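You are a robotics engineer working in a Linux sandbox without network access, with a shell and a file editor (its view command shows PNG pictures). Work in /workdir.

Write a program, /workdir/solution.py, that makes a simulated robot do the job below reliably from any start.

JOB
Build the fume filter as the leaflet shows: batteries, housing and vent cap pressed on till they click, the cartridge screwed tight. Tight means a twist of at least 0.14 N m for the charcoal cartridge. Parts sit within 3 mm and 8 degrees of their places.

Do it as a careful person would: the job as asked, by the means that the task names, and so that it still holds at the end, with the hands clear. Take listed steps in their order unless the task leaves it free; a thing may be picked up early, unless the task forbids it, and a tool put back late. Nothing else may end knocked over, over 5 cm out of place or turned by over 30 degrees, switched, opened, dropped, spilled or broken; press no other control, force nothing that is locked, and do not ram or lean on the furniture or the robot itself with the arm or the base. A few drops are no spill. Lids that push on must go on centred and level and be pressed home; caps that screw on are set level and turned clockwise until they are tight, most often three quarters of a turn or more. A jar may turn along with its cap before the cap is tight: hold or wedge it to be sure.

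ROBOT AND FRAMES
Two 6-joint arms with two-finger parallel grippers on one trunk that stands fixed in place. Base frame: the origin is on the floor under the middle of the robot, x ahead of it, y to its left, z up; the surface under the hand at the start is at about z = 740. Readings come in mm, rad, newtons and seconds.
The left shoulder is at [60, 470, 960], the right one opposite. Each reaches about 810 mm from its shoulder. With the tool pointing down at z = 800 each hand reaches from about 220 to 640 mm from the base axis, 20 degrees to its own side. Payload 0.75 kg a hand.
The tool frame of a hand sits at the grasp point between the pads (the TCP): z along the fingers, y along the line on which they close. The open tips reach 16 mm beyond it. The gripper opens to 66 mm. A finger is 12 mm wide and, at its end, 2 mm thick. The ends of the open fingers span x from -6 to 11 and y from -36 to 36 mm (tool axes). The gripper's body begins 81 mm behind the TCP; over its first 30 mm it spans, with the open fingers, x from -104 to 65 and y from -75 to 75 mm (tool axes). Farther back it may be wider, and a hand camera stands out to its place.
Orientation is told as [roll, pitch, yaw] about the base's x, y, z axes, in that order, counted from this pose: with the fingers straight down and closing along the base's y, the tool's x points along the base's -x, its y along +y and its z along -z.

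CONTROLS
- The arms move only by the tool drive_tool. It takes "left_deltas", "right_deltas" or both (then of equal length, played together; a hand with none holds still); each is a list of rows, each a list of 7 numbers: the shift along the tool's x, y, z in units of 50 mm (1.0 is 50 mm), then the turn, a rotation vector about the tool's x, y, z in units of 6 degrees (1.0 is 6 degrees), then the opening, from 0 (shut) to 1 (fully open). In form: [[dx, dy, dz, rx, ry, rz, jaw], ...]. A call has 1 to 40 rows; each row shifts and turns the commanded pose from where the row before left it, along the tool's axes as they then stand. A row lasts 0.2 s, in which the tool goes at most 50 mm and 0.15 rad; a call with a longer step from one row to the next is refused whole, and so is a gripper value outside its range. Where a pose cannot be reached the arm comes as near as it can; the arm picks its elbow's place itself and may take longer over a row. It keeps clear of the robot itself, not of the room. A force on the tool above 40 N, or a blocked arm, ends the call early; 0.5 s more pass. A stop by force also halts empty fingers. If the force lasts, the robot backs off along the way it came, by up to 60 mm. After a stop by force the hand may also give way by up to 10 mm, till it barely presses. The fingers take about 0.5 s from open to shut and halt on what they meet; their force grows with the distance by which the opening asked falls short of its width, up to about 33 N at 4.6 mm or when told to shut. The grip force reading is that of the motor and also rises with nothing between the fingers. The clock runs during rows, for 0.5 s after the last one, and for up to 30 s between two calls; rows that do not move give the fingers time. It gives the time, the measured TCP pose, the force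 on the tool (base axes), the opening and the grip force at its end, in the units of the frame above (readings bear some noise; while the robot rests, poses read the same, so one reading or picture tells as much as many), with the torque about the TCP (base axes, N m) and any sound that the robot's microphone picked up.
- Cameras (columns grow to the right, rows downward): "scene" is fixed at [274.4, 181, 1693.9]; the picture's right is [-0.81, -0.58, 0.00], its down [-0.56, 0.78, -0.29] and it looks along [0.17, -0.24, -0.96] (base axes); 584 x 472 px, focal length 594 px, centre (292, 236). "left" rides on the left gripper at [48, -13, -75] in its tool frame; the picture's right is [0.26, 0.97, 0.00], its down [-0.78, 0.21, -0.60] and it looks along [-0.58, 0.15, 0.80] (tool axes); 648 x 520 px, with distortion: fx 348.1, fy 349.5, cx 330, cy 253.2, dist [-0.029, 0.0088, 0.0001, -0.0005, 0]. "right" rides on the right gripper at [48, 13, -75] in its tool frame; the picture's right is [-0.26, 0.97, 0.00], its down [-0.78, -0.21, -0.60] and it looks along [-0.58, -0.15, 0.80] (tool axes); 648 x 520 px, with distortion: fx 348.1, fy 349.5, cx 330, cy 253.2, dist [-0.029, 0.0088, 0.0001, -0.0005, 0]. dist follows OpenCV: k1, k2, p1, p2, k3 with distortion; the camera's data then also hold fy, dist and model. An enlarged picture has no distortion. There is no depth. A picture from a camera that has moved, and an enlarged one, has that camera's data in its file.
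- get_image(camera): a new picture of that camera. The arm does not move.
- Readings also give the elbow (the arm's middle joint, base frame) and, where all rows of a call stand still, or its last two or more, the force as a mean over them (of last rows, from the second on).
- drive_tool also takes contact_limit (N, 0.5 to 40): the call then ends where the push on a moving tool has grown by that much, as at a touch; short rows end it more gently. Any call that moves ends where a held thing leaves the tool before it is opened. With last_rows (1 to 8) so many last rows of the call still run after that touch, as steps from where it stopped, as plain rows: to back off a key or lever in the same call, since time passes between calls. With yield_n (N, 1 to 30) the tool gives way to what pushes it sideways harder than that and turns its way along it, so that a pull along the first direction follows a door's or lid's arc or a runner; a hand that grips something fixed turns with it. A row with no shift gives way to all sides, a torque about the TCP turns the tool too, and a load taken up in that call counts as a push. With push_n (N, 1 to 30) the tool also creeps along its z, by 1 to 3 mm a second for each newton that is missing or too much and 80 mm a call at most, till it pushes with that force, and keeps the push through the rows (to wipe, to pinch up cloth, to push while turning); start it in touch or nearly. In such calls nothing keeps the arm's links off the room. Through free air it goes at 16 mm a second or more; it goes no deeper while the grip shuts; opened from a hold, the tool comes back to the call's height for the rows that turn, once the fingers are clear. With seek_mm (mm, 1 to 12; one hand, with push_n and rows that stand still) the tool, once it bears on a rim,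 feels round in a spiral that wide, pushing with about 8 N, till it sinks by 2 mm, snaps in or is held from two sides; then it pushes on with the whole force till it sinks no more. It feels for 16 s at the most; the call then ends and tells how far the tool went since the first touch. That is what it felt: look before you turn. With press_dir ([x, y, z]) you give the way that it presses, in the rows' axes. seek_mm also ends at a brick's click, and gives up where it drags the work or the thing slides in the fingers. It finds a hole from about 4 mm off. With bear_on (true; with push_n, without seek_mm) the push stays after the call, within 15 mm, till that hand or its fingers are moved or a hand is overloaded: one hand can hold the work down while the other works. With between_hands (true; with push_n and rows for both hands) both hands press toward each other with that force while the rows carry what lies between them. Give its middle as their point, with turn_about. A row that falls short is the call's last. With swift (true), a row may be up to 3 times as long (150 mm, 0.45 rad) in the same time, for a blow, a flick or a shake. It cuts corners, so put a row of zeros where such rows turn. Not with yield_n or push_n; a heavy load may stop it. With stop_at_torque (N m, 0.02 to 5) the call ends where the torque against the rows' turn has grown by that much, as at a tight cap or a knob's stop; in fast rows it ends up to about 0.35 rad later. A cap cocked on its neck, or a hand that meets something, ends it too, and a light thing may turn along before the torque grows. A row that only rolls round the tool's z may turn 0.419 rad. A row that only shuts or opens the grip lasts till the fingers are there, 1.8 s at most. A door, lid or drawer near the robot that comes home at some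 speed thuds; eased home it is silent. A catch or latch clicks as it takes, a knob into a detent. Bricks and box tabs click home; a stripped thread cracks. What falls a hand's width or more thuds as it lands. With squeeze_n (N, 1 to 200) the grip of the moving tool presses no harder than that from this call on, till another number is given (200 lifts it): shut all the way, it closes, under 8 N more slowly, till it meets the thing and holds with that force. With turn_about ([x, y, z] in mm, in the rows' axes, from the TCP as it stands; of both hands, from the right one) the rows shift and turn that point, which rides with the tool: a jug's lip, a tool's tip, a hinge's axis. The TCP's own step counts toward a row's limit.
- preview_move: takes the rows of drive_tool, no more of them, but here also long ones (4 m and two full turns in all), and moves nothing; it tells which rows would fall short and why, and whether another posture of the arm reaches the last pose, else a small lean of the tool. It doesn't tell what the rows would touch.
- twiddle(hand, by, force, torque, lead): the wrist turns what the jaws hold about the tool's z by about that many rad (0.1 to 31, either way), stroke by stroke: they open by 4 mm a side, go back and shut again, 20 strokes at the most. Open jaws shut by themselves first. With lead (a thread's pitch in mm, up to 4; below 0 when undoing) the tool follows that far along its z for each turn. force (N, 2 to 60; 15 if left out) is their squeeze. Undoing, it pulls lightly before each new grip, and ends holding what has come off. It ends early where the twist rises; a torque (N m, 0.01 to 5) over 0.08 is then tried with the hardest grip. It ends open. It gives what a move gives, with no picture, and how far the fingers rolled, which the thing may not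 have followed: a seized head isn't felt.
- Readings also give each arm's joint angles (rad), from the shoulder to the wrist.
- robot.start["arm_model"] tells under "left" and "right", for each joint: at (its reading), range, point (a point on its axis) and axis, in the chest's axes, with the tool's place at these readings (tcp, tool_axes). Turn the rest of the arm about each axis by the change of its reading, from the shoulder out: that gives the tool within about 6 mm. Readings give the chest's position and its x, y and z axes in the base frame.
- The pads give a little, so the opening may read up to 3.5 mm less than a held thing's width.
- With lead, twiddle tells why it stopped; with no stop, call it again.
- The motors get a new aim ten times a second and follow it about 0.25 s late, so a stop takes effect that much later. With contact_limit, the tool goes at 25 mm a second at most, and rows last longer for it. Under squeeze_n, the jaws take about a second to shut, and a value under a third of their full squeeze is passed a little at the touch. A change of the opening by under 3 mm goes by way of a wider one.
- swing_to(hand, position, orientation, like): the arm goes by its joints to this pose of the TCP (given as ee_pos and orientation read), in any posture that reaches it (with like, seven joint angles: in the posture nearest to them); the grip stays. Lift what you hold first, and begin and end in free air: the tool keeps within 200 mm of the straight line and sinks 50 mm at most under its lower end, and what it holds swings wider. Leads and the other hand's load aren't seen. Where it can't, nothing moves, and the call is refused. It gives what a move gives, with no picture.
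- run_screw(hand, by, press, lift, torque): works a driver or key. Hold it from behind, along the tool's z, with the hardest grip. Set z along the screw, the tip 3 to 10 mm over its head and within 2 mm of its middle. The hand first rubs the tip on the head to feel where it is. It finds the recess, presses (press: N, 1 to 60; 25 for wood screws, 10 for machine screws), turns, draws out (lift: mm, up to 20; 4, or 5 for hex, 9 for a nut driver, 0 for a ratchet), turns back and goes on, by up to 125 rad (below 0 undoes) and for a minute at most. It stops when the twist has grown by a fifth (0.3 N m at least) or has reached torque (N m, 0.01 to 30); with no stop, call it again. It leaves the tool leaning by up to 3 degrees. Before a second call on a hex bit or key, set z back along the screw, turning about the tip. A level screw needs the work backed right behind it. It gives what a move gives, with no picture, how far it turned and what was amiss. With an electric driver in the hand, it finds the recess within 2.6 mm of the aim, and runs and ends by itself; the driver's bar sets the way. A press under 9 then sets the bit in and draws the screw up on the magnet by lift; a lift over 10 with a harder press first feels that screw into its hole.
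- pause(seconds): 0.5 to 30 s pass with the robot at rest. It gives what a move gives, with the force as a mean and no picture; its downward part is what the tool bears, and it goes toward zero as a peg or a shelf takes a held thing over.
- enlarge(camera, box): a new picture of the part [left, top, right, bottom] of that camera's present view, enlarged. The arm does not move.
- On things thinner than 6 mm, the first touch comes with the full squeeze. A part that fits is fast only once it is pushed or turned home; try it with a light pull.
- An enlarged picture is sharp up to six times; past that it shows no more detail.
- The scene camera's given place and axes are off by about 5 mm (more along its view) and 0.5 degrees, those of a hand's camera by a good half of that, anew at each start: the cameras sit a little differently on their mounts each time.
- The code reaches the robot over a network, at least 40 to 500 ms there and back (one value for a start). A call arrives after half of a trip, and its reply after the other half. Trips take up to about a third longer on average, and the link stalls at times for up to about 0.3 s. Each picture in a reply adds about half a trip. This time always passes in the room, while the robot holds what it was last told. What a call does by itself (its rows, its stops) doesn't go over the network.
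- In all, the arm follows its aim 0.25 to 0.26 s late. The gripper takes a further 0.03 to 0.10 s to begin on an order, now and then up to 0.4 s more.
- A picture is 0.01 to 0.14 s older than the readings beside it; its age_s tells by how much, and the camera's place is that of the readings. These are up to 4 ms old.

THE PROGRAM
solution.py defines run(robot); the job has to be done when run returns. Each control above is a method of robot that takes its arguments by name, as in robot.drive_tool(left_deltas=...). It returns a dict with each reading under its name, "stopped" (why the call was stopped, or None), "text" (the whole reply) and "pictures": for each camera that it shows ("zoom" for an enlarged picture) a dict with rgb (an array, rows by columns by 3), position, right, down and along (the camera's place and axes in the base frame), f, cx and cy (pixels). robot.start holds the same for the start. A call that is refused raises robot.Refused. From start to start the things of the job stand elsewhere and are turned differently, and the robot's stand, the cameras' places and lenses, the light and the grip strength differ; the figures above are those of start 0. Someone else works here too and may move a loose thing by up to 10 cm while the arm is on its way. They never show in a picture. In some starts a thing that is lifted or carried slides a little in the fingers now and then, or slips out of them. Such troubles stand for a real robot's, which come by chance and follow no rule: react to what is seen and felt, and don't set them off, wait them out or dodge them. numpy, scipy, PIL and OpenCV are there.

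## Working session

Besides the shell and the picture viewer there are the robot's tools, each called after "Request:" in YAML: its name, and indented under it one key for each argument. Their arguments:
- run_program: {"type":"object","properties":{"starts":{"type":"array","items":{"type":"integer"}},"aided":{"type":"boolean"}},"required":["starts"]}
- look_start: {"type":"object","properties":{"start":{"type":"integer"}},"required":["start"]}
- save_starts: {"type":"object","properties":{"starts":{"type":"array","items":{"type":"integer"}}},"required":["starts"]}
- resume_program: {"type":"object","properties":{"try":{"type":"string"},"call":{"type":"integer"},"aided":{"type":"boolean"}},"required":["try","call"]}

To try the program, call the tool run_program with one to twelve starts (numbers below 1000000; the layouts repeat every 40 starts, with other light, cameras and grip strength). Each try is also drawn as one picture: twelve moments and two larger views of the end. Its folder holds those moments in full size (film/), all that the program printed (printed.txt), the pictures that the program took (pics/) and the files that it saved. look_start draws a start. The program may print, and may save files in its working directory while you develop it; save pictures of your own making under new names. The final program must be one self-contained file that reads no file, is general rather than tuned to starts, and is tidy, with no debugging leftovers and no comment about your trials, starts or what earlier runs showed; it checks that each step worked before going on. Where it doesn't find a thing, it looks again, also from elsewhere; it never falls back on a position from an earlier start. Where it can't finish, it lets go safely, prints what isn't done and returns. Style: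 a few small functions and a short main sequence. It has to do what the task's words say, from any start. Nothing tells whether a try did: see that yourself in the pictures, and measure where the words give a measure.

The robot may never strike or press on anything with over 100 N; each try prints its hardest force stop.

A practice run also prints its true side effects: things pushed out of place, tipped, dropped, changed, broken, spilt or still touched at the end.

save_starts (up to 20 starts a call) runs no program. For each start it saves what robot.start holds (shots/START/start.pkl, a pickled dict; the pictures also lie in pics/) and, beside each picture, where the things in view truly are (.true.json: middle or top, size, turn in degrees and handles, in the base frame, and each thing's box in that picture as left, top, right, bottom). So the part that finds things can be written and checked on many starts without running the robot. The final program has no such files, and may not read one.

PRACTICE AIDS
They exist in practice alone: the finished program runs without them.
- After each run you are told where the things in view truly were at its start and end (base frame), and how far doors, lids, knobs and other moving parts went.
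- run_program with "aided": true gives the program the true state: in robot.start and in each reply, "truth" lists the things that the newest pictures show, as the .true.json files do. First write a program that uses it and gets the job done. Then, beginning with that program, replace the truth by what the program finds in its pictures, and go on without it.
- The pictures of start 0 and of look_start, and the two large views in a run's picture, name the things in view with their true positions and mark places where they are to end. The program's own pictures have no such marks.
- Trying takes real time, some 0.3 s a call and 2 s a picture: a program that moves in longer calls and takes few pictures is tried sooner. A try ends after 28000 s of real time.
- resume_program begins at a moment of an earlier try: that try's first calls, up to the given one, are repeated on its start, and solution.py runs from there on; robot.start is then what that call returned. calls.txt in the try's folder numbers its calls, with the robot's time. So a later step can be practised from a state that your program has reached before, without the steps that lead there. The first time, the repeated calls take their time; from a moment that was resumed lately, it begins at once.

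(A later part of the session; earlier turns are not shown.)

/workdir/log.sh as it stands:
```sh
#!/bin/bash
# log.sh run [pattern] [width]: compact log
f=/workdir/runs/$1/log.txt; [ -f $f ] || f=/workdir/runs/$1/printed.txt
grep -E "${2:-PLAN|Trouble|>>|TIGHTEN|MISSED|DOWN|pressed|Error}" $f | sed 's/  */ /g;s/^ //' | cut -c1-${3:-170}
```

```bash
cd /workdir && cat src/e_arm.py src/f_plan.py
```

```text
# ---------------------------------------------------------------- moving an arm

STICTION = np.array([2.0, 20.0, 7.5, 3.5, 3.5, 2.0]) * 1e-3
SAG = np.array([0.0, -11.0, 2.0, 0.0, -1.0, 0.0]) * 1e-3
STIFFNESS = np.array([300.0, 310.0, 310.0, 120.0, 120.0, 120.0]) * 1e3
ROW_UNITS = np.r_[[50.0] * 3, [deg(6)] * 3]
OPEN, WRIST = 66.0, 2.8


class Arm:
    """One arm. Its methods speak of where the tool truly is, as its camera last measured against the readings."""

    def __init__(self, robot, hand):
        self.robot, self.hand = robot, hand
        shoulder = np.add(robot.start["arm_model"][hand]["point"][1], robot.start["chest position"])
        self.chain = Chain(shoulder, -1 if hand == "left" else 1)
        self.slack_place, self.slack_axes, self.sag = np.zeros(3), np.eye(3), SAG.copy()
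        self.jaw, self.load, self.snaps, self.pops = OPEN, None, 0, 0
        self.take(robot.start)
        self.aim, self.led = self.read, self.chain.joints(self.read)
        self.lens = View(robot.start["pictures"][hand])
        self.calibrate(self.lens)
        self.home = self.out_of_sight(robot.start["pictures"]["scene"]["position"])

    def out_of_sight(self, eye):
        """A resting pose in which the arm hides nothing of the bench from a camera."""
        rays = np.array([np.linspace((x, y, TABLE), eye, 30) for x in np.linspace(*BENCH[0], 5) for y in np.linspace(*BENCH[1], 8)])

        def room(T):
            frames = self.chain.frames(self.chain.joints(T))[0]
            limb = np.vstack([np.linspace(frames[2][0], frames[4][0], 6), np.linspace(frames[4][0], T[:3, 3], 4)])
            return min(norm(rays[:, :, None] - limb).min(), 110)

        return max((flat(*self.chain.shoulder[:2], -self.chain.sense * deg(a), 950) @ pose((210, 0, 0), DOWN)
                    for a in (0, 30, 60, 90)), key=room)

    def take(self, reply):
        axes = Rotation.from_euler("xyz", reply[self.hand + "_orientation"]).as_matrix() @ DOWN
        self.read, self.reply = pose(reply[self.hand + "_ee_pos"], axes), reply
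        self.width = reply[self.hand + "_gripper_width"]
        self.listen(reply)
        DEBUG_reply(self)  #D

    def listen(self, reply):
        """Count the latches that were heard to take and to let go."""
        heard = " ".join(line for line in reply["text"].splitlines() if line.startswith("heard"))
        self.snaps, self.pops = self.snaps + heard.count("snap"), self.pops + heard.count("pop")
        return reply

    @property
    def tool(self):
        return pose(self.read[:3, 3] + self.slack_place, self.slack_axes @ self.read[:3, :3])

    def fix(self, tool):
        self.slack_place, self.slack_axes = tool[:3, 3] - self.read[:3, 3], tool[:3, :3] @ self.read[:3, :3].T

    def joints(self, tool):
        return self.chain.joints(pose(tool[:3, 3] - self.slack_place, self.slack_axes.T @ tool[:3, :3]))

    def drive(self, aims, **options):
        """Send commanded poses, one a row. Returns whether all of them ran."""
        for first in range(0, len(aims), 40):
            part = [self.aim] + aims[first:first + 40]
            rows = [[*map(float, twist(inv(a) @ b) / ROW_UNITS), self.jaw / OPEN] for a, b in zip(part, part[1:])]
            self.take(self.robot.drive_tool(**{self.hand + "_deltas": rows}, **options))
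            if self.reply["stopped"] or "out of reach" in self.reply["text"]:
                self.aim = self.read
                return False
            self.aim = part[-1]
        return True

    def command(self, angles, **options):
        """Command these joint angles one after the other, in as many rows as that takes."""
        poses = [self.aim]
        for q in angles:
            start, end = poses[-1], self.chain.tool(np.clip(q, LOW, HIGH))
            count = int(np.max(norm(twist(inv(start) @ end).reshape(2, 3)) / (48, 0.145))) + 1
            poses += [between(start, end, (k + 1) / count) for k in range(count)]
        return self.drive(poses[1:], **options)

    def follow(self, path, relax=True):
        """Run through joint angles, each led by its joint's friction, and ease off at the end."""
        path = np.array([self.chain.joints(self.read), *path])
        if np.any(path[1:] < LOW) or np.any(path[1:] > HIGH):
            raise Trouble(f"the {self.hand} arm does not reach there")
        aims = list(path[1:] + self.sag + STICTION * np.tanh(np.diff(path, axis=0) / 1e-3))
        self.led = aims[-1]
        return self.command(aims + [self.led] * 2 + [path[-1] + self.sag] * relax)

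    def pushing(self, force):
        """The angles to command so that the tool pushes straight down with this force, where the last path ended."""
        return self.led - force * self.chain.jacobian(self.chain.joints(self.read))[2] / STIFFNESS

    def press(self, most):
        """Push down harder and harder, from where the last path ended, till a latch snaps. Returns whether one did."""
        snaps = self.snaps
        for force in np.arange(3, most + 1, 3):
            if not self.command([self.pushing(force)] * 2) or self.snaps > snaps:
                break
        print("    pressed", force, self.reply[self.hand + "_contact_force"])  #D
        return self.snaps > snaps

    def line(self, goal, step=12.0):
        start = self.tool
        count = int(np.max(norm(twist(inv(start) @ goal).reshape(2, 3)) / (step, 0.1))) + 1
        return [self.joints(between(start, goal, (k + 1) / count)) for k in range(count)]

    def arc(self, goal):
        """A path by the joints on which the height changes evenly."""
        a, b = self.chain.joints(self.read), self.joints(goal)
        count = int(max(norm(goal[:3, 3] - self.tool[:3, 3]) / 32, norm(b - a) / 0.14)) + 2
        path = []
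        for share in 0.5 - 0.5 * np.cos(np.linspace(0, np.pi, count + 3)[1:]):
            T = self.chain.tool(a + share * (b - a))
            T[2, 3] = max(T[2, 3], self.read[2, 3] + share * (goal[2, 3] - self.tool[2, 3]))
            q = self.chain.joints(T)
            path.append(q if q[2] > 0 else a + share * (b - a))
        return path

    def travel(self, path):
        """Follow a path through free air, and learn from the miss how the joints sag."""
        if not self.follow(path):
            raise Trouble(f"the {self.hand} arm fell short: {self.reply['stopped'] or 'out of reach'}")
        self.sag += 0.5 * np.clip(path[-1] - self.chain.joints(self.read), -0.008, 0.008)

    def move(self, goal, step=12.0):
        self.travel(self.line(goal, step))

    def rest(self):
        self.follow([self.chain.joints(self.read)])

    def grip(self, opening, squeeze=200):
        self.jaw = float(np.clip(opening, 0, OPEN))
        self.drive([self.aim] * (3 if opening else 9), squeeze_n=squeeze)

    def view(self):
        view = View(self.listen(self.robot.get_image(camera=self.hand))["pictures"][self.hand])
        view.pose = self.tool @ self.mount
        return view

    def fingers(self):
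        return finger_shape(self.width), inv(self.mount), 1.5

    def calibrate(self, view):
        """Find how the camera sits on its mount, from the fingers in its picture."""
        given, tips = inv(view.pose) @ self.read, finger_shape(self.width)
        starts = [given @ shift(x, 0, z) for x, z in ((0, 0), (3, 3), (-3, -3), (3, -3), (-3, 3))]
        T, score = best_fit(view, tips, starts, given, [2.5] * 3 + [0.004] * 3, reaches=(30, 20, 12, 8, 5, 3, 2, 2))
        print("calibrated", self.hand, "%.2f" % score, show(inv(given) @ T))  #D
        self.mount = inv(T)


# ---------------------------------------------------------------- the things on the table

class Grip(NamedTuple):
    yaw: float             # of the hand on the part
    width: float           # between the pads
    tips: float            # how high on the part the fingertips end
    ledge: bool = False    # the tips rest on the part
    upright: bool = False  # the hand stands right on the part's axis
    price: float = 0.0


class Kind(NamedTuple):
    size: tuple
    sides: int           # in how many turns it looks the same
    grips: tuple         # those that serve to mount it
    spare: tuple = ()    # more that serve to move it about on the mat
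    seats: tuple = ()    # where it goes, on the chassis
    entry: float = 0.0   # how far above its seat it rests when it has missed
    inside: float = 0.0  # and how far at the most when it has gone in
    press: float = 0.0   # the most newtons it may take to click


ROUND = 16
AROUND = np.arange(8) * np.pi / 8
KINDS = {
    "chassis": Kind((152, 68, 21), 2, (), (Grip(0, 47, 10, True), Grip(np.pi / 2, 47, 10, True))),
    "fan": Kind((40, 40, 20), 4, (Grip(0, 40, 9),), (), (shift(z=10),), 6, 4),
    "battery": Kind((26, 40, 22), 2, (Grip(0, 40, 8), Grip(np.pi / 2, 26, 8, price=1.5)), (),
                    (shift(45, 0, 10.5), shift(-45, 0, 10.5)), 6.5, 5.2, 27),
    "housing": Kind((140, 56, 40), 2, (Grip(0, 56, 10),), tuple(Grip(yaw, 32, 30, True, price=1.5) for yaw in AROUND),
                    (shift(z=10.5),), 10, 6.5, 36),
    "cartridge": Kind((50, 50, 57), ROUND, (Grip(0, 50, 26, upright=True),), (Grip(0, 50, 26),), (shift(z=42.5),), 9, 8),
    "dust filter": Kind((34, 34, 20), ROUND, (Grip(0, 34, 11),), (), (shift(z=92.5),), 7, 4),
    "vent cap": Kind((50, 50, 25), ROUND, (Grip(0, 50, 9),), (), (shift(z=92.5),), 7, 5, 36),
}
ON_HOUSING = (Grip(np.pi / 2, 54, 40.7, True, True),)
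ON_CARTRIDGE = tuple(Grip(yaw, 50, 70, upright=True) for yaw in AROUND)


class Thing:
    """A part, with the parts that have been mounted on it."""

    def __init__(self, name, at=None):
        self.name, self.kind, self.pose = name, KINDS[name], at
        self.pieces, self.faces, self.top = SHAPES[name], FACES[name], self.kind.size[2]
        self.grips, self.radius = self.kind.grips + self.kind.spare, norm(self.pieces[0].points[:, :2]).max()
        corners = np.array(oblong(*self.kind.size[:2], 5, self.radius * (self.kind.sides == ROUND)))
        self.rim = np.vstack([*np.linspace(corners, np.roll(corners, 1, 0), 10), corners * (0.5, 0, 1)])

    def add(self, part, seat):
        self.pieces = self.pieces + [piece.moved(seat) for piece in part.pieces]
        self.faces = self.faces + [face.moved(seat) for face in part.faces]
        self.top = max(self.top, seat[2, 3] + part.top)
        if part.name == "battery":
            self.grips = self.grips[:1]
        if part.name == "housing":
            self.grips = [grip._replace(tips=grip.tips + seat[2, 3]) for grip in part.kind.grips]

    def gap(self, points, most=25.0):
        local = apply(inv(self.pose), points)
        local = local[(local[:, 2] < self.top + most) & (norm(local[:, :2]) < self.radius + most)]
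        solid = [p.planes for p in self.pieces if p.solid and len(local)]
        return min([most] + [(local @ planes[:, :3].T + planes[:, 3]).max(1).min() for planes in solid])


class Bench:
    """The arms, the assembly, the parts that are still loose, and how far the work has got."""

    def __init__(self, robot):
        self.robot, self.arms = robot, [Arm(robot, hand) for hand in HANDS]
        self.scene, self.mat = View(robot.start["pictures"]["scene"]), None
        self.steps = [(name, seat) for name, kind in KINDS.items() for seat in kind.seats]
        self.base, self.loose = Thing("chassis"), [Thing(name) for name, _ in self.steps]
        self.clicks, self.untight = 0, False

    def others(self, *things):
        return [other for other in (self.base, *self.loose) if other not in things and other.pose is not None]

    def on_mat(self, points):
        return np.abs(points[:, :2] - points[:, :2].clip(*self.mat)).max() < 8 and points[:, 0].min() > 255

    def distances(self, place):
        return sorted(norm(place[:2, 3] - arm.chain.shoulder[:2]) for arm in self.arms)

    def unlatched(self):
        return sum(arm.snaps - arm.pops for arm in self.arms) < self.clicks

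    def undone(self):
        return (["pressing the housing home"] * self.unlatched() + ["tightening the cartridge"] * self.untight
                + ["mounting the " + name for name, _ in self.steps])


# ---------------------------------------------------------------- choosing a hand and a grasp

PADS = 10.0
NO_WAY, STOPOVER = 40.0, 3.0
LEANS = deg([0, 8, 16, 24, 32, 40, -10, -20, -30])
UPRIGHT_REACH = 572.0  # from the shoulder


class Grasp(NamedTuple):
    cost: float
    thing: Thing = None
    arm: Arm = None
    grip: Grip = None
    hold: np.ndarray = None   # the part's pose in the tool's frame
    start: np.ndarray = None  # its pose where it is taken and where it is put, each in the turn that suits the arm
    end: np.ndarray = None
    mounts: bool = False      # whether that end is its seat


def cheapest(grasps):
    return min(grasps, key=lambda grasp: grasp.cost, default=Grasp(NO_WAY))


@functools.lru_cache(None)
def hand_points(opening):
    """Points all over the fingers and on the front of the gripper's body, in the tool's frame."""
    points = [(x, y, z) for x in np.linspace(-104, 65, 10) for y in np.linspace(-75, 75, 9) for z in (-81, -111)]
    for z in np.r_[16:-30:-6, -30:-81:-12]:
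        low, high, thick = (np.interp(z, (-80, -30, 16), v) for v in ((-36, -18, -1.5), (34, 18, 9), (36, 23, 1)))
        points += [(x, side * (opening / 2 + y), z) for x in np.linspace(low, high, 4) for y in (0, thick) for side in (1, -1)]
    return np.array(points)


def opening_for(grip):
    return min(grip.width + (12 if grip.ledge else 20), OPEN)


def holds(grips):
    """The ways to hold a part: a price, the grip, and the part's pose in the tool's frame."""
    for grip in grips:
        for lean in LEANS[:1] if grip.upright else LEANS:
            height = grip.tips + (16 - PADS) * np.cos(lean) + 5.2 * abs(np.sin(lean))
            tool = spin(grip.yaw) @ pose((0, 0, height), turn((0, -lean, 0)) @ DOWN) @ shift(0 if grip.upright else -3.75, 0, -PADS)
            yield grip.price + (lean / 0.45) ** 2 + 0.5 * (lean < 0), grip, inv(tool)


def strain(arm, tool):
    """How awkward it is for the arm to have the tool here, and somewhat higher."""
    price = 0.0
    for q in (arm.joints(tool), arm.joints(shift(z=55) @ tool)):
        room = np.minimum(q - LOW, HIGH - q).min()
        if q[2] < 0.55 or room < 0.05 or q[4] < 0.3:
            return np.inf
        price += 5 * max(1.15 - q[2], 0) ** 2 + max(0.6 - room, 0) + 20 * max(0.14 - room, 0) + 0.02 * q[5] ** 2
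    return price if apply(tool, [(0, 0, -90), (0, 0, -HAND)])[:, 0].min() > 245 else np.inf


def crowding(tool, opening, wall, loose, base):
    """A price for the hand's coming near the loose things, the assembly or the leaflet that leans back from `wall`."""
    points = apply(tool, hand_points(opening))
    leaflet = np.min(wall + 0.65 * (points[:, 2] - TABLE) - points[:, 0])
    least = min([leaflet, 4 * base.gap(points) + 4 if base else 25] + [thing.gap(points) for thing in loose])
    return np.inf if least < 3 else max(18 - least, 0) ** 2 / 50


def easiest(grasp, place, loose, base=None, limit=NO_WAY, sides=None):
    """Of the turns in which a part looks the same at a place (on the base, or else on the mat), the easiest, with its price."""
    turned = [place @ spin(a) for a in np.linspace(0, 2 * np.pi, sides or grasp.thing.kind.sides, endpoint=False)]
    opening, weight = (grasp.grip.width + 6, 1.5) if base else (opening_for(grasp.grip), 1.0)
    wall = max(555.0, apply(place, grasp.thing.rim)[:, 0].max() + 10)
    best = limit, None
    for price, k in sorted((weight * strain(grasp.arm, T @ inv(grasp.hold)), k) for k, T in enumerate(turned)):
        if price < best[0]:
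            price += crowding(turned[k] @ inv(grasp.hold), opening, wall, loose, base)
            best = min(best, (price, turned[k]), key=lambda choice: choice[0])
    return best


def grasps_at(bench, thing, grips, seat=None):
    """All ways to hold a thing where it lies, or at a seat, the cheapest first."""
    found, base = [], bench.base
    site = (thing.pose, bench.others(thing)) if seat is None else (base.pose @ seat, bench.others(thing, base), base)
    for (price, grip, hold), arm in itertools.product(holds(grips), bench.arms):
        cost, start = easiest(Grasp(0, thing, arm, grip, hold), *site)
        if start is not None:
            found.append(Grasp(price + cost, thing, arm, grip, hold, start))
    return sorted(found, key=lambda grasp: grasp.cost)


def best_to(grasps, place, loose, base=None, limit=NO_WAY):
    """The best of these grasps to take a part on to a place; one without an arm if none stays under the limit."""
    best = Grasp(limit)
    for grasp in grasps:
        if grasp.cost < best.cost:
            cost, end = easiest(grasp, place, loose, base, best.cost - grasp.cost)
            best = best if end is None else grasp._replace(cost=grasp.cost + cost, end=end, mounts=base is not None)
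    return best


def free_spots(bench, thing, ghosts=()):
    """Poses for a part on the mat where nothing is in its way, each with the room around it."""
    turns = {2: 6, 4: 3, ROUND: 1}[thing.kind.sides]
    for x, y, k in itertools.product(range(290, 516, 25), range(-200, 201, 25), range(turns)):
        spot = flat(x, y, 2 * np.pi / thing.kind.sides * k / turns)
        points = apply(spot, thing.rim)
        room = min(other.gap(points, 45) for other in [*bench.others(thing), *ghosts]) if bench.on_mat(points) else 0
        if room > 15:
            yield room, spot


def route(bench, thing, seat):
    """The first grasp on a part's way to its seat, priced for the whole way. It may end at a stopover on the mat."""
    base, others = bench.base, bench.others(thing)
    best = best_to(grasps_at(bench, thing, thing.kind.grips), base.pose @ seat, bench.others(thing, base), base)
    if best.cost > STOPOVER:
        outs, ins = grasps_at(bench, thing, thing.grips)[:8], grasps_at(bench, thing, thing.kind.grips, seat)[:6]
        for room, spot in free_spots(bench, thing):
            rest = STOPOVER + (45 - room) / 30 + best_to(ins, spot, others, limit=best.cost - STOPOVER).cost
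            first = best_to(outs, spot, others, limit=2 * (best.cost - rest))
            best = first._replace(cost=rest + first.cost / 2) if first.arm else best
    return best


def to_better_place(bench, thing, grasps, ghosts=()):
    """Of these grasps, the one that best takes a part to a free spot within easy reach."""
    best = Grasp(2 * NO_WAY)
    for room, spot in free_spots(bench, thing, ghosts):
        near, far = bench.distances(spot)
        remote = (max(near - 535, 0) + 0.5 * (far - 500) + 2 * (45 - room)) / 16
        grasp = best_to(grasps, spot, bench.others(thing), limit=best.cost - remote)
        best = grasp._replace(cost=grasp.cost + remote) if grasp.arm else best
    return best


def clear_away(bench, parts, ghosts=()):
    """A grasp that takes the first of these parts that can be taken to a better place."""
    for part in parts:
        grasp = to_better_place(bench, part, grasps_at(bench, part, part.grips)[:8], ghosts)
        if grasp.arm:
            return grasp
    raise Trouble("there is no way to get at the next part")


def nearest(bench, thing, place):
    """The loose parts that stand near a thing at a place, the nearest first."""
    gaps = {part: part.gap(apply(place, thing.rim), 100) for part in bench.others(thing, bench.base)}
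    return sorted((part for part in gaps if gaps[part] < 80), key=gaps.get)


def bring_near(bench):
    """A grasp that slides the assembly to where a hand can stand upright on it, or that first clears its way."""
    base, ways = bench.base, []
    gaps = {part: part.gap(apply(base.pose, base.rim)) for part in bench.loose}
    for step in itertools.product(range(-180, 181, 15), repeat=2):
        path = [shift(*point) for point in np.linspace((0, 0), step, 7)[1:]]
        near = bench.distances(path[-1] @ base.pose)[0]
        if near < UPRIGHT_REACH - 17 and bench.on_mat(apply(path[-1] @ base.pose, base.rim)):
            swept = np.vstack([apply(T @ base.pose, base.rim) for T in path])
            blockers = [part for part in bench.loose if part.gap(swept) < min(14, gaps[part] - 1)]
            squeezed = sum(25 - part.gap(swept[-len(base.rim):]) for part in bench.loose if part not in blockers)
            ways.append(((norm(np.array(step)) + 2 * max(near - 530, 0) + 2 * squeezed) / 40 + 8 * len(blockers), path, blockers))
    ways, grasps = sorted(ways, key=lambda way: way[0])[:20], grasps_at(bench, base, base.grips)[:8]
    if ways and ways[0][2]:
        return clear_away(bench, ways[0][2], [Thing("chassis", T @ base.pose) for T in ways[0][1]])
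    best = cheapest(grasp._replace(cost=price + grasp.cost + max(easiest(grasp, T @ grasp.start, bench.loose, sides=1)[0] for T in path),
                                   end=path[-1] @ grasp.start)
                    for (price, path, blockers), grasp in itertools.product(ways, grasps) if not blockers)
    return best if best.cost < NO_WAY else clear_away(bench, nearest(bench, base, base.pose))


def next_grasp(bench):
    """What to take next, and where to."""
    base, (name, seat) = bench.base, bench.steps[0]
    if any(part.name == "cartridge" for part in bench.loose) and bench.distances(base.pose)[0] > UPRIGHT_REACH:
        return bring_near(bench)
    parts = [part for part in bench.loose if part.name == name]
    best = cheapest(route(bench, part, seat) for part in parts)
    if best.arm:
        return best
    crowded = base.pose @ seat if grasps_at(bench, parts[0], parts[0].grips) else parts[0].pose
    return clear_away(bench, nearest(bench, parts[0], crowded))
```

```bash
cd /workdir && cat src/h_job.py
```

```text
# ---------------------------------------------------------------- what the hand's camera tells

# How far a thing may lie from where it is expected: at first sight, with the arm's slack known, and from one look to the next.
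UNSEEN, ROUGH, CLOSE = (12, 12, 12, 0.05, 0.05, 0.1), (12, 12, 5, 0.025, 0.025, 0.05), (2, 2, 2, 0.01, 0.01, 0.015)


def sight(arm, view, thing, blockers, spread):
    """Find a thing on the table near where the map has it, and correct the map and the arm's slack by it."""
    guess, wide = inv(view.pose) @ thing.pose, spread != CLOSE
    starts = [guess] + slide(view, thing.pieces, guess, 70 if wide else 24, blockers, 4 if wide else 1)
    T, score = best_fit(view, thing.pieces, starts, guess, spread, blockers, reaches=(16, 12) * wide + (10, 7, 5, 3, 2, 2))
    if thing.name == "vent cap":
        T, score = best_fit(view, thing.pieces, [T @ spin(deg(a)) for a in (0, -7.5, 7.5)], guess, spread[:5] + (1,), blockers)
    DEBUG_draw(view, [(thing.pieces, T, blockers)], "see " + thing.name)  #D
    if score < (0.47 if wide else 0.25):
        raise Trouble(f"the {thing.name} is not where it was")
    seen = view.pose @ T
    turned = thing.kind.sides == ROUND or abs(wrap(yaw_of(seen) - yaw_of(thing.pose))) > deg(8)
    tool = flat(0, 0, yaw_of(seen if turned else thing.pose)) @ inv(T) @ inv(arm.mount)
    before = thing.pose  #D
    thing.pose = flat(*(arm.read[:2, 3] - tool[:2, 3]), yaw_of(seen if turned else thing.pose))
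    arm.fix(thing.pose @ inv(T) @ inv(arm.mount))
    print("      sight", thing.name, "%.2f" % score, "moved", show(inv(before) @ thing.pose), "slack", show(pose(arm.slack_place, arm.slack_axes)))  #D


def in_hand(arm, view, thing, hold):
    """Where a part now sits between the fingers. It can slide along the pads and turn about the line they close on."""
    pads = inv(hold) @ shift(z=PADS)
    axes = np.array([twist(pads @ untwist(v) @ inv(pads)) for v in np.eye(6) * 1e-3]).T * 1e3
    own = np.diag([0, 0, 0, 0, 0, 0.01 * (thing.kind.sides == ROUND)])
    tight, wide = (axes @ np.diag(np.square([mm, 0.3, mm, 0.006, rad, 0.006])) @ axes.T + own for mm, rad in ((0.7, 0.015), (6, 0.2)))
    guess, blockers = inv(arm.mount) @ hold, [arm.fingers()]
    T, score = refine(view, thing.pieces, guess, guess, tight, blockers, (4, 3, 2, 2))
    if score < 0.92:
        starts = [guess] + slide(view, thing.pieces, guess, 40, blockers, 2)
        other = best_fit(view, thing.pieces, starts, guess, wide, blockers)
        T, score = other if other[1] > max(score + 0.1, 0.72) else (T, score)
    DEBUG_draw(view, [(thing.pieces, T, blockers)], "held " + thing.name)  #D
    print("      held", thing.name, "%.2f" % score, "change", show(inv(guess) @ T), "width", arm.width)  #D
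    if score < 0.3 or arm.width < 15:
        raise Trouble(f"the {thing.name} is not in the hand")
    return arm.mount @ T


def lie(arm, part, base, seat):
    """How the part that was mounted last lies to its seat."""
    view = arm.view()
    sight(arm, view, base, [arm.fingers(), (part.pieces, inv(view.pose) @ base.pose @ seat, 4.0)], CLOSE)
    camera = inv(arm.tool @ arm.mount)
    guess, blockers = camera @ base.pose @ seat, [arm.fingers(), (base.pieces[:-len(part.pieces)], camera @ base.pose, -0.5)]
    T, score = best_fit(view, part.pieces, [guess @ shift(z=z) for z in (0, 3, 6)], guess, [1.5, 1.5, 4, 0.04, 0.04, 0.04], blockers, reaches=(6, 4, 3, 2))
    DEBUG_draw(view, [(part.pieces, T, blockers)], "lie " + part.name)  #D
    print("      lie", part.name, "%.2f" % score, show(inv(guess) @ T))  #D
    if score < 0.3:
        raise Trouble(f"the {part.name} is not on its seat")
    return inv(guess) @ T


def within(error, millimetres, degrees):
    return norm(error[:2, 3]) < millimetres and norm(turn_of(error)) < deg(degrees)


# ---------------------------------------------------------------- taking and placing

def carry(arm, goal, things, load=np.zeros((0, 3))):
    """Lift the hand over what stands along its way, go to above the goal, and come down to it."""
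    points = np.vstack([hand_points(OPEN), load])
    if norm(goal[:2, 3] - arm.tool[:2, 3]) < 25 and norm(turn_of(inv(goal) @ arm.tool)) < 0.2:
        return arm.move(goal)
    trace = np.array([arm.chain.tool(q)[:2, 3] for q in arm.arc(goal)])
    top = max([0] + [thing.top for thing in things if norm(trace - thing.pose[:2, 3]).min() < thing.radius + 100])
    start, end = (shift(z=max(TABLE + top + 25 - apply(T, points)[:, 2].min(), 0)) @ T for T in (arm.tool, goal))
    if norm(start[:3, 3] - arm.tool[:3, 3]) > 1:
        arm.move(start, 20)
    arm.travel(arm.arc(end))
    if norm(end[:3, 3] - goal[:3, 3]) > 1:
        arm.move(goal, 20)


def reach(grasp, others):
    """Bring the open fingers around a thing, or down on its ledge. Returns the thing's pose in the tool's frame."""
    arm, thing, grip = grasp.arm, grasp.thing, grasp.grip
    turned, over = inv(thing.pose) @ grasp.start, thing.top - grip.tips + 7

    def goal(rise):
        return shift(z=rise) @ thing.pose @ turned @ inv(grasp.hold)

    arm.jaw = opening_for(grip)
    carry(arm, goal(over) @ shift(z=-30), [thing, *others])
    sight(arm, arm.view(), thing, [arm.fingers()], UNSEEN)
    for rise in (over, 4 * grip.ledge):
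        for _ in range(4):
            arm.move(goal(rise), 8)
            sight(arm, arm.view(), thing, [arm.fingers()], CLOSE)
            error = inv(grasp.hold) @ inv(goal(rise)) @ arm.tool @ grasp.hold
            print("    reach", thing.name, rise, show(error))  #D
            if within(error, 2, 2) and (rise or abs(error[2, 3]) < 2.5):
                break
    if grip.ledge:
        arm.follow(arm.line(goal(-2), 3), relax=False)
    return untwist(twist(inv(arm.tool) @ goal(0)) * (1, 0, 1, 0, 1, 0)) @ grasp.hold


def take_hold(grasp, others):
    arm, hold = grasp.arm, reach(grasp, others)
    if grasp.grip.ledge:
        arm.rest()
    arm.grip(0)
    print("    gripped", arm.width, arm.reply[arm.hand + "_grasp_force"])  #D
    if abs(arm.width + 1.2 - grasp.grip.width) > 3:
        raise Trouble(f"the fingers missed the {grasp.thing.name}")
    return hold


def pick(grasp, others):
    """Take a part from the table. Returns its pose in the tool's frame."""
    arm, hold = grasp.arm, take_hold(grasp, others)
    arm.load = grasp._replace(cost=0, hold=hold)
    arm.move(shift(z=15) @ arm.tool)
    return in_hand(arm, arm.view(), grasp.thing, hold)


def let_go(arm, rise):
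    arm.rest()
    arm.grip(arm.width + 9)
    arm.load = None
    arm.move(shift(z=rise) @ arm.tool)


def drag(grasp, others):
    """Slide the assembly along the mat; it is too heavy to lift."""
    take_hold(grasp, others)
    grasp.arm.follow(grasp.arm.line(shift(*(grasp.end - grasp.start)[:2, 3]) @ grasp.arm.tool, 6))
    print("    dragged", grasp.arm.reply[grasp.arm.hand + "_contact_force"], grasp.arm.width)  #D
    let_go(grasp.arm, 45)


def set_down(grasp, hold, others):
    """Stand a held part on the mat."""
    arm, thing, spot = grasp.arm, grasp.thing, grasp.end
    carry(arm, shift(z=12) @ spot @ inv(hold), others, apply(hold, thing.pieces[0].points))
    hold = in_hand(arm, arm.view(), thing, hold)
    arm.follow(arm.line(shift(z=-4) @ spot @ inv(hold), 4), relax=False)
    stands = arm.tool @ hold
    print("    set down", show(inv(spot) @ stands), arm.reply[arm.hand + "_contact_force"])  #D
    if stands[2, 3] > TABLE + 9:
        raise Trouble(f"something lies where the {thing.name} was to stand")
    thing.pose = flat(*stands[:2, 3], yaw_of(stands))
    let_go(arm, 45)


def look(arm, thing, hold, base, spread=CLOSE):
    """Take one picture of the held part and the assembly. Returns the part's pose in the hand."""
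    view = arm.view()
    hold = in_hand(arm, view, thing, hold)
    sight(arm, view, base, [arm.fingers(), (thing.pieces, inv(arm.mount) @ hold, 1.0)], spread)
    return hold


def vantage(arm, goal, thing, hold, base, others):
    """The pose near a goal from which the camera learns most about the assembly, past the fingers and the held part."""
    blockers = [arm.fingers(), (thing.pieces, inv(arm.mount) @ hold, 6.0)]
    load, heading = apply(hold, thing.rim - (0, 0, 5)), spin(yaw_of(goal @ pose(axes=DOWN)))

    def worth(tool):
        q, T = arm.joints(tool), inv(tool @ arm.mount) @ base.pose
        room = min([25] + [other.gap(apply(tool, np.vstack([load, hand_points(OPEN)]))) for other in others])
        outline = Outline(arm.lens, base.pieces, T, blockers, 8.0)
        if room < 20 or q[2] < 0.55 or np.minimum(q - LOW, HIGH - q).min() < 0.05 or len(outline.points) < 12:
            return -np.inf
        J = leverage(arm.lens, outline, T)[arm.lens.shows(outline.pixels, 30)] * ROUGH
        return np.linalg.slogdet(J.T @ J / 16 + np.eye(6))[1] - norm(tool[:3, 3] - goal[:3, 3]) / 25

    offsets = itertools.product((50, 30, 10), (0, 25, -25, -50), (0, -30, 30, -55, 55, -80, 80))
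    return max((shift(*apply(heading, (x, y, z))) @ goal for z, x, y in offsets), key=worth)


def line_up(arm, thing, hold, base, seat, others, first):
    """Bring a held part to just above its seat. Returns its pose in the hand.

    The housing hides what is under it, so after the look from the side it goes by the readings.
    """
    def goal(rise):
        return shift(z=rise) @ base.pose @ seat @ inv(hold)

    clear, load = max(base.top - seat[2, 3], thing.kind.entry) + 8, apply(hold, thing.pieces[0].points)
    blind = thing.name == "housing"
    if first or blind:
        carry(arm, vantage(arm, goal(clear), thing, hold, base, others), [base, *others], load)
        print("    vantage", show(inv(goal(clear)) @ arm.tool))  #D
        hold = look(arm, thing, hold, base, ROUGH)
    carry(arm, goal(clear), others, load)
    for _ in range(6):
        arm.move(goal(thing.kind.entry + 4), 8)
        hold = hold if blind else look(arm, thing, hold, base)
        print("    line_up", show(inv(base.pose @ seat) @ arm.tool @ hold))  #D
        if within(inv(base.pose @ seat) @ arm.tool @ hold, 0.8, 1.2):
            break
    return hold


def insert(arm, thing, hold, base, seat, others):
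    """Lower a held part into its seat and, if it is one that clicks, press it till it does."""
    snaps = arm.snaps
    for attempt in range(6):
        hold = line_up(arm, thing, hold, base, seat, others, attempt % 3 == 0)
        arm.follow(arm.line(shift(z=-1) @ base.pose @ seat @ inv(hold), 2.5), relax=False)
        if arm.snaps > snaps:
            return
        if thing.name != "housing":
            hold = look(arm, thing, hold, base)
        error = inv(base.pose @ seat) @ arm.tool @ hold
        print("    DOWN", thing.name, show(error), arm.reply[arm.hand + "_contact_force"])  #D
        if error[2, 3] < thing.kind.inside and (arm.press(thing.kind.press) if thing.kind.press else within(error, 2.5, 4)):
            return
        print("    MISSED")  #D
        arm.move(shift(z=thing.kind.entry + 8) @ arm.tool)
    raise Trouble(f"the {thing.name} does not go in")


# ---------------------------------------------------------------- screwing the cartridge on

def wind(arm, q, angle):
    """Command the wrist to turn on clockwise from the angles q, which follow. Returns the twist that it then feels."""
    start = q.copy()
    q[5] += angle * arm.chain.sense
    if not arm.command([(start + q) / 2, q, q]):
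        raise Trouble("the cartridge could not be turned")
    print(" %.2f" % -np.dot(arm.reply[arm.hand + "_wrist_torque"], arm.read[:3, 2]), end="")  #D
    return -np.dot(arm.reply[arm.hand + "_wrist_torque"], arm.read[:3, 2])


def stroke(arm):
    """Turn the cartridge as far as the wrist goes, in a grip too light to pull the housing off. Returns whether it ran home."""
    arm.grip(0, 7)
    arm.rest()
    q, stiff = arm.chain.joints(arm.read) + arm.sag, 0
    while q[5] * arm.chain.sense < WRIST - 0.55 and stiff < 3:
        stiff = stiff + 1 if wind(arm, q, 0.05 if stiff else 0.3) > TIGHT else 0
    print("  stroke", arm.reply[arm.hand + "_contact_force"], arm.width)  #D
    return stiff == 3


def tighten(arm):
    """Give it a last firm twist, pushing down so that the chassis stays. Returns whether the twist was well over tight."""
    arm.grip(0, 18)
    arm.follow(arm.line(shift(z=-2) @ arm.tool, 2), relax=False)
    q, twists = arm.pushing(6), [0.0, 0.0]
    while len(twists) < 12 and twists[-2] < 2.5 * TIGHT:
        twists = sorted(twists + [wind(arm, q, 0.05)])
    print("  TIGHTEN", ["%.2f" % t for t in twists[-2:]], arm.reply[arm.hand + "_contact_force"], arm.width)  #D
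    return twists[-2] > 1.7 * TIGHT


def new_stroke(arm, part, base, seat):
    """Open the hand, turn the wrist back and centre the fingers on the cartridge again."""
    hold = next(holds(part.kind.grips))[2]

    def centred(error):
        place = base.pose @ seat @ shift(z=error[2, 3])
        return place @ spin(yaw_of(inv(place) @ arm.tool @ hold)) @ inv(hold)

    arm.grip(OPEN)
    q = arm.joints(centred(lie(arm, part, base, seat)))
    arm.travel([np.r_[q[:5], a] for a in np.linspace(arm.chain.joints(arm.read)[5], -WRIST * arm.chain.sense, 40)])
    for _ in range(3):
        goal = centred(lie(arm, part, base, seat))
        print("    centre", show(inv(goal) @ arm.tool))  #D
        if within(inv(goal) @ arm.tool, 1.2, 1.5):
            break
        arm.move(goal)


def screw(bench, arm):
    """Screw down the cartridge that the hand is around, till it is tight or the housing's latch is heard to let go."""
    part, seat = Thing("cartridge"), KINDS["cartridge"].seats[0]
    for _ in range(7):
        if stroke(arm) and not bench.unlatched():
            if lie(arm, part, bench.base, seat)[2, 3] > 3:
                raise Trouble("the cartridge jams before it is down")
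            bench.untight = not tighten(arm)
        if bench.unlatched() or not bench.untight:
            arm.grip(OPEN)
            return arm.move(shift(z=45) @ arm.tool)
        new_stroke(arm, part, bench.base, seat)
    raise Trouble("the cartridge does not tighten")
```

```bash
cd /workdir && cat src/g_survey.py src/h_main.py src/y_debug.py
```

```text
# ---------------------------------------------------------------- finding the parts in a picture of the whole bench

CELL, BORDER = 2.5, 40
CHART = np.stack(np.meshgrid(*(np.arange(low - CELL * BORDER, high + CELL * BORDER, CELL) for low, high in BENCH), indexing="ij"), -1)
INNER = np.s_[BORDER:-BORDER, BORDER:-BORDER]


class Chart:
    """A view redrawn as from straight above, with its colours told against the mat's."""

    def __init__(self, view):
        self.view, self.plain = view, 0.0
        middle = norm(CHART - (420, 20)) < 140
        self.plain = np.nanmedian(self.colours(0)[middle], 0)
        mask = cv2.morphologyEx(np.uint8(self.likeness(np.zeros(3), 0) > 0.5), cv2.MORPH_OPEN, np.ones((5, 5)))
        labels = cv2.connectedComponents(mask)[1]
        self.mat = np.percentile(CHART[labels == np.bincount(labels[middle & (mask > 0)], minlength=1).argmax()], (0.3, 99.7), 0)

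    def colours(self, height):
        view = self.view
        pixels = view.project(apply(inv(view.pose), np.dstack([CHART, np.full(CHART.shape[:2], TABLE + height)])))
        return np.where(view.shows(pixels, 0)[..., None], np.log(view.sample(view.smooth, pixels) + 15) - self.plain, np.nan)

    def likeness(self, colour, height):
        off = self.colours(height) - colour
        light = off.mean(-1)
        hue = norm(off - light[..., None]) / (0.06 + 0.2 * norm(colour - colour.mean()))
        return np.nan_to_num(1 / (1 + (light / 0.3) ** 2 + hue ** 2)).astype(np.float32)

    def marks(self, thing):
        """For each face that shows: where the chart has its colour, and points just inside and just outside its edge."""
        above = np.array([0, 0, 1e4])
        for face in thing.faces:
            edge, out, _ = face.outline(above, max(4, np.ptp(face.points[:, :2], axis=0).max() / 14))
            shown = ~np.any([p.hides(above, edge - 3 * out + (0, 0, 7), 0) for p in thing.pieces if p.solid], 0)
            if shown.mean() > 0.3:
                yield self.likeness(face.tint, face.points[0, 2]), (edge - 3 * out)[shown], (edge + 4 * out)[shown]

    def by_colour(self, thing):
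        """The likeliest poses of a thing, each with a score."""
        marks, places = list(self.marks(thing)), CHART[INNER]
        period = 2 * np.pi / (1 if thing.name == "chassis" else thing.kind.sides)
        yaws = [0.0] if thing.kind.sides == ROUND else np.arange(0, period, 4 / thing.radius)
        scores = np.zeros((len(yaws), *places.shape[:2]), np.float32)
        for (score, yaw), (likeness, *rings) in itertools.product(zip(scores, yaws), marks):
            for points, sign in zip(rings, (1, -1)):
                cells = np.rint(apply(spin(yaw), points)[:, :2] / CELL).astype(int) + BORDER
                score += sum(likeness[i:i + len(score), j:j + score.shape[1]] for i, j in cells) * (sign / len(cells) / len(marks))
        best = scores.max(0) - np.minimum(norm(places - places.clip(*self.mat)) / 400, 0.2)
        for _ in range(4):
            i, j = np.unravel_index(best.argmax(), best.shape)
            yield best[i, j], flat(*places[i, j], yaws[scores[:, i, j].argmax()])
            best[norm(places - places[i, j]) < 25] = -1

    def finds(self, thing):
        """Those poses, moved onto the picture's edges and scored by them too."""
        for score, at in self.by_colour(thing):
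            if score > 0.2:
                guess = inv(self.view.pose) @ at
                starts = [guess @ spin(deg(a)) for a in ((0, -30, 30) if thing.name == "fan" else (0,))]
                T, edges = best_fit(self.view, thing.pieces, starts, guess, [4, 4, 0.5, 0.01, 0.01, 0.5], reaches=(4, 3, 2, 2))
                yield score + edges, flat(*(self.view.pose @ T)[:2, 3], yaw_of(self.view.pose @ T)), thing

    def locate(self, things, known=()):
        """Give their poses to those of the things that show apart from the known ones. Returns the rest."""
        missing, known = list(things), list(known)
        finds = [find for thing in things for find in self.finds(thing)]
        for score, at, thing in sorted(finds, key=lambda find: (find[2].name != "chassis", -find[0])):
            if score > 0.85 and thing in missing and all(other.gap(apply(at, [(0, 0, 5)])) > 8 for other in known):
                print("      found", thing.name, "%.2f" % score, show(at), "" if thing.pose is None else "%.0f" % norm(at[:2, 3] - thing.pose[:2, 3]))  #D
                thing.pose = at
                missing.remove(thing)
                known.append(thing)
        return missing


# ---------------------------------------------------------------- the job

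def scene_chart(bench):
    corners = bench.scene.project(apply(inv(bench.scene.pose), list(itertools.product(*BENCH, (TABLE, TABLE + 60)))))
    box = [int(v) for v in np.clip([corners.min(0), corners.max(0)], 0, bench.scene.size - 1).ravel()]
    return Chart(View(bench.robot.enlarge(camera="scene", box=box)["pictures"]["zoom"]))


def park(bench):
    for arm in bench.arms:
        if norm(arm.tool[:3, 3] - arm.home[:3, 3]) > 40:
            carry(arm, arm.home, bench.others())


def survey(bench):
    """Find everything anew with the arms out of the way: by the scene camera, and what it misses by the hands' cameras."""
    park(bench)
    chart = scene_chart(bench)
    bench.mat, missing = chart.mat, chart.locate([bench.base, *bench.loose])
    for arm in bench.arms:
        if missing:
            carry(arm, pose((300, -90 * arm.chain.sense, 1060), DOWN), [])
            missing = Chart(arm.view()).locate(missing, bench.others(*missing))
            park(bench)
    if missing:
        raise Trouble("not found: " + ", ".join(thing.name for thing in missing))


def free_hands(bench):
    """After a mishap, stand what a hand still holds on the mat, and open the fingers."""
    for arm in bench.arms:
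        if arm.load and arm.width > 15:
            thing = arm.load.thing
            arm.move(shift(z=20) @ arm.tool)
            if scene_chart(bench).locate([bench.base]):
                Chart(arm.view()).locate([bench.base])
            grasp = to_better_place(bench, thing, [arm.load])
            set_down(grasp if grasp.arm else arm.load._replace(end=arm.load.start), arm.load.hold, bench.others(thing))
        if arm.jaw == 0:
            arm.grip(arm.width + 16)
        arm.load = None


def upright_on(bench, grips):
    """Bring a hand down on the assembly with one of these grips. Returns its arm."""
    grasp = cheapest(grasps_at(bench, bench.base, grips))
    if not grasp.arm:
        raise Trouble("the assembly is out of reach")
    reach(grasp, bench.loose)
    return grasp.arm


def mount(bench, grasp, hold):
    """Put a held part in its seat and fasten it."""
    arm, part, base = grasp.arm, grasp.thing, bench.base
    seat = inv(base.pose) @ grasp.end
    insert(arm, part, hold, base, seat, bench.others(part, base))
    arm.load = None
    base.add(part, seat)
    bench.steps.pop(0)
    bench.loose.remove(part)
    bench.clicks += part.kind.press > 0
    bench.untight = part.name == "cartridge"
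    if bench.untight:
        screw(bench, arm)
    else:
        let_go(arm, 40)
        if not part.kind.press: lie(arm, part, base, seat); bench.robot.tell()  #D


def advance(bench):
    """Make the next move."""
    if bench.unlatched():
        arm = upright_on(bench, ON_HOUSING)
        arm.press(KINDS["housing"].press)
        arm.move(shift(z=45) @ arm.tool)
    elif bench.untight:
        screw(bench, upright_on(bench, ON_CARTRIDGE))
    else:
        grasp = next_grasp(bench)
        print("PLAN", grasp.thing.name, desc(grasp), grasp.mounts, bench.robot.n)  #D
        others = bench.others(grasp.thing)
        if grasp.thing is bench.base:
            drag(grasp, others)
        elif grasp.mounts:
            mount(bench, grasp, pick(grasp, others))
        else:
            set_down(grasp, pick(grasp, others), others)


def run(robot):
    robot = Counted(robot)  #D
    bench, troubles = Bench(robot), 0
    for _ in range(40):
        try:
            free_hands(bench)
            survey(bench)
            if not bench.undone() or troubles > 10:
                break
            advance(bench)
        except (Trouble, robot.Refused) as trouble:
            print("Trouble:", trouble)
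            troubles += 1
    print("Not done: " + "; ".join(bench.undone()) if bench.undone() else "The fume filter is built.")


import pickle, time
np.set_printoptions(precision=1, suppress=True, linewidth=200)
KNOWN = ("clock", "left_", "right_", "chest", "left joints", "right joints", "stops so far")
LOG = []
import builtins, os
def print(*a, **k):
    if 'lib' in __name__: return builtins.print(*a, **k)
    with open('log.txt', 'a') as f: builtins.print(*a, **k, file=f)
    if a and str(a[0]).startswith(('Trouble', 'Not done', 'The fume')): builtins.print(*a, **k)
def DEBUG_reply(arm):
    extra = [l for l in arm.reply["text"].split("\n") if not l.startswith(KNOWN)]
    if extra and arm.reply["clock"] > 0: print("      >>", arm.reply["clock"], arm.hand, extra)
def DEBUG_draw(view, items, name):
    im = view.rgb.astype("u1")
    for pieces, T, blockers in items:
        o = Outline(view, pieces, T, blockers)
        if len(o.points) == 0: continue
        off, q = match(view, o, 2)
        for p, f, w in zip(o.pixels, off, q):
            cv2.circle(im, tuple(int(x) for x in np.rint(p)), 1, (0, 255, 255) if w > 0 and abs(f) < 1.3 else (255, 0, 0), -1)
    LOG.append(name)
    print("  #%d" % len(LOG), end="")
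    pickle.dump((dict(rgb=cv2.imencode(".jpg", view.rgb.astype("u1"), [1, 98])[1], focal=view.focal, centre=view.centre, bend=view.bend, pose=view.pose),
                 [([(p.points, p.tint, p.solid) for p in pieces], T, [([(p.points, p.tint, p.solid) for p in b], U, m) for b, U, m in bl]) for pieces, T, bl in items]), open("e%03d.pkl" % len(LOG), "wb"))
    cv2.imwrite("d%03d_%s.jpg" % (len(LOG), name.replace(" ", "_")), im[..., ::-1])
def show(T):
    v = twist(T); return "[%.1f %.1f %.1f | %.1f %.1f %.1f]" % (*v[:3], *np.degrees(v[3:]))
def desc(g):
    if g.arm is None: return 'NONE'
    lean=np.degrees(np.arcsin(g.hold[0,2]));q=[g.arm.joints(T@inv(g.hold))[2] for T in (g.start,g.end)]
    return '%.1f%s%d/%d(%.1f,%.1f)'%(g.cost,g.arm.hand[0].upper(),round(-lean),g.grip.width,*q)+('' if g.mounts else '[%d,%d>%d,%d]'%(*g.start[:2,3],*g.end[:2,3]))
NAMES={'filter chassis':'chassis','filter fan':'fan','battery pack':'battery','filter housing':'housing','charcoal cartridge':'cartridge','dust filter':'dust filter','vent cap':'vent cap'}
class Counted:
    def __init__(s, robot, n=0): s.r, s.n, s.start, s.Refused = robot, n, robot.start, robot.Refused
    def __getattr__(s, k):
        f = getattr(s.r, k)
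        def g(**kw):
            s.n += 1; r = f(**kw)
            if r.get('truth'): s.truth = r['truth']
            if k == 'enlarge':
                s.tell(); cv2.imwrite('z%03d.jpg' % s.n, r['pictures']['zoom']['rgb'][..., ::-1])
            return r
        return g
    truth = ()
    def tell(s):
        T = [t for t in s.truth if t['name'] in NAMES]
        if T: print('TRUTH', s.n, *['%s %d,%d,%d y%d%s;' % (NAMES[t['name']][:4], *t['centre'][:2], t['foot_top_z'][0] - 740, t['yaw'], ' TILT%d' % t['tilt'] if t['tilt'] else '') for t in T])
def checkpoint(robot, arms, name, **state):
    for a in arms: a.robot = None
    pickle.dump((robot.n, [dict(a.__dict__, chain=(a.chain.shoulder, a.chain.sense)) for a in arms], state), open(name + ".pkl", "wb"))
    for a in arms: a.robot = robot
    print("CHECKPOINT", name, robot.n)
def restore(robot, path):
    n, ds, state = pickle.load(open(path, "rb")); robot = Counted(robot, n); arms = []
    for d in ds:
        a = Arm.__new__(Arm); a.__dict__.update(d); a.chain = Chain(*d["chain"]); a.robot = robot; arms.append(a)
    return robot, arms, state

def DEBUG_load(path):
    d, items = pickle.load(open(path, "rb")); A = d["pose"]
    v = View(dict(rgb=cv2.imdecode(d["rgb"], 1), f=d["focal"][0], fy=d["focal"][1], cx=d["centre"][0], cy=d["centre"][1], dist=d["bend"], position=A[:3, 3], right=A[:3, 0], down=A[:3, 1], along=A[:3, 2]))
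    P, T, bl = items[0]
    return v, [Piece(*p) for p in P], T, [([Piece(*p) for p in b], U, m) for b, U, m in bl]
```

```bash
cd /workdir && ls runs | tail -12; ./log.sh 029_start1 "PLAN|Trouble|>>|TIGHTEN|MISSED|DOWN|pressed|TRUTH" 220 | tail -22; echo; ./log.sh 029_start4 "PLAN|Trouble|>>|TIGHTEN|MISSED|DOWN|pressed|TRUTH" 220 | tail -24
```

```text
027_start46
027_start47
027_start48
027_start49
028_start2
028_start3
029_start0
029_start1
029_start10
029_start13
029_start4
029_start5
>> 236.3 left ['heard: snap']
pressed 3 [0.6, -0.8, 12.6]
TRUTH 150 chas 426,110,0 y-87; fan 426,110,11 y-177; dust 594,148,0 y-43; batt 429,66,11 y93; batt 424,156,11 y-87 TILT1; hous 426,110,11 y-87; cart 296,21,0 y-72; vent 526,-131,0 y158;
PLAN cartridge 0.4L0/50(1.3,1.3) True 150
DOWN cartridge [0.1 0.0 5.3 | -0.0 0.1 -0.1] [-1.0, 0.8, 14.7]
0.34 0.34 0.27 0.31 0.48 0.59 TIGHTEN ['0.48', '0.59'] [3.0, -2.4, 7.8] 48.5
TRUTH 259 chas 426,110,0 y-89; fan 426,110,11 y-179; dust 594,148,0 y-43; batt 427,65,11 y91; batt 424,156,11 y-88; hous 426,110,11 y-88; cart 426,110,43 y-42; vent 526,-131,0 y158;
PLAN dust filter 1.4L24/34(1.1,1.7) True 259
DOWN dust filter [1.0 0.5 1.0 | 0.1 -0.6 0.2] [0.4, -0.4, 1.9]
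TRUTH 285 chas 426,110,0 y-89; fan 426,110,11 y-179; dust 426,110,93 y-62; batt 427,65,11 y91; batt 424,156,11 y-88; hous 426,110,11 y-88; cart 426,110,43 y-42; vent 526,-131,0 y158;
TRUTH 287 chas 426,110,0 y-89; fan 426,110,11 y-179; dust 426,110,93 y-62; batt 427,65,11 y91; batt 424,156,11 y-88; hous 426,110,11 y-88; cart 426,110,43 y-42; vent 526,-131,0 y158;
PLAN vent cap 3.7R16/50(1.2,1.4)[535,-122>290,25] False 287
TRUTH 309 chas 426,110,0 y-89; fan 426,110,11 y-179; dust 426,110,93 y-62; batt 427,65,11 y91; batt 424,156,11 y-88; hous 426,110,11 y-88; cart 426,110,43 y-42; vent 291,26,0 y-157;
PLAN vent cap 0.2L8/50(1.5,1.4) True 309
DOWN vent cap [0.3 0.4 0.2 | 0.0 -0.2 -0.1] [1.6, -1.9, 4.8]
>> 556.8 left ['heard: snap, pop']
pressed 12 [0.1, -0.4, 13.0]
TRUTH 342 chas 426,110,0 y-89; fan 426,110,11 y-179; dust 426,110,93 y-62; batt 427,65,11 y91; batt 424,156,11 y-88; hous 425,111,11 y-88; cart 425,111,43 y-42; vent 425,111,93 y-133;
>> 582.0 left ['heard: snap']
>> 593.7 left ['stopped in row 2 (left hand): the force on the tool passed its limit at 41 N (the readings are from after the stop); the commanded pose is now the measured one']
pressed 36 [0.0, 0.0, 4.0]
TRUTH 365 chas 426,110,0 y-89; fan 426,110,11 y-179; dust 426,110,93 y-62; batt 427,65,11 y91; batt 424,156,11 y-88; hous 426,110,11 y-88; cart 426,110,43 y-42; vent 426,110,93 y-133;

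PLAN housing 0.9L0/56(1.4,1.2) True 128
DOWN housing [2.1 -1.1 6.5 | -0.3 -0.0 0.4] [0.2, 1.2, 11.9]
MISSED
>> 261.8 left ['heard: snap']
TRUTH 161 chas 377,47,0 y-154; fan 377,47,11 y-64; dust 294,237,0 y32; batt 417,66,11 y25 TILT1; batt 337,27,11 y26 TILT1; hous 377,47,11 y26; cart 323,-84,0 y163; vent 479,-130,0 y14;
PLAN cartridge 3.8L16/50(1.0,2.0)[326,-82>365,175] False 161
TRUTH 183 chas 377,47,0 y-154; fan 377,47,11 y-64; dust 294,237,0 y32; batt 417,66,11 y25 TILT1; batt 337,27,11 y26 TILT1; hous 377,47,11 y26; cart 365,172,0 y-174; vent 479,-130,0 y14;
PLAN cartridge 0.3L0/50(1.8,1.2) True 183
DOWN cartridge [0.1 0.0 5.3 | 0.0 0.2 0.4] [-1.2, 0.0, 15.3]
0.24 0.56 0.48 TIGHTEN ['0.48', '0.56'] [2.4, -2.6, 13.8] 48.8
>> 478.5 left ["left hand out of reach, approached as far as the arm can: row 1 (row 1: the arm can't take that pose from this posture; short by 0.0 mm and 0.052 rad)"]
TRUTH 281 chas 377,46,0 y-154; fan 377,47,11 y-64; dust 294,237,0 y32; batt 418,66,11 y25 TILT1; batt 337,27,11 y26 TILT1; hous 377,46,11 y26; cart 377,46,43 y162; vent 479,-130,0 y14;
PLAN dust filter 0.1L8/34(2.3,1.3) True 281
DOWN dust filter [-0.3 0.0 3.2 | -0.1 0.2 -0.0] [-4.0, 6.4, 6.0]
TRUTH 324 chas 377,46,0 y-154; fan 377,47,11 y-64; dust 378,46,93 y18; batt 418,66,11 y25 TILT1; batt 337,27,11 y26 TILT1; hous 377,46,11 y26; cart 377,46,43 y162; vent 479,-130,0 y14;
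TRUTH 326 chas 377,46,0 y-154; fan 377,47,11 y-64; dust 378,46,93 y18; batt 418,66,11 y25 TILT1; batt 337,27,11 y26 TILT1; hous 377,46,11 y26; cart 377,46,43 y162; vent 479,-130,0 y14;
PLAN vent cap 1.2R24/50(1.6,1.2) True 326
DOWN vent cap [0.1 -0.5 0.1 | -0.1 0.0 -0.1] [-2.5, -2.5, 2.4]
>> 588.2 right ['heard: snap, pop']
pressed 9 [2.1, 3.6, 9.2]
TRUTH 361 chas 377,46,0 y-154; fan 377,47,11 y-64; dust 377,46,94 y18; batt 418,66,11 y25 TILT1; batt 337,27,11 y26 TILT1; hous 377,46,12 y26; cart 377,46,44 y162; vent 377,46,94 y26;
>> 618.4 left ['heard: snap']
pressed 3 [5.2, -6.7, -0.7]
TRUTH 375 chas 377,46,0 y-154; fan 377,47,11 y-64; dust 378,46,93 y18; batt 418,66,11 y25 TILT1; batt 337,27,11 y26 TILT1; hous 377,46,11 y26; cart 377,46,43 y162; vent 377,46,93 y26;
```

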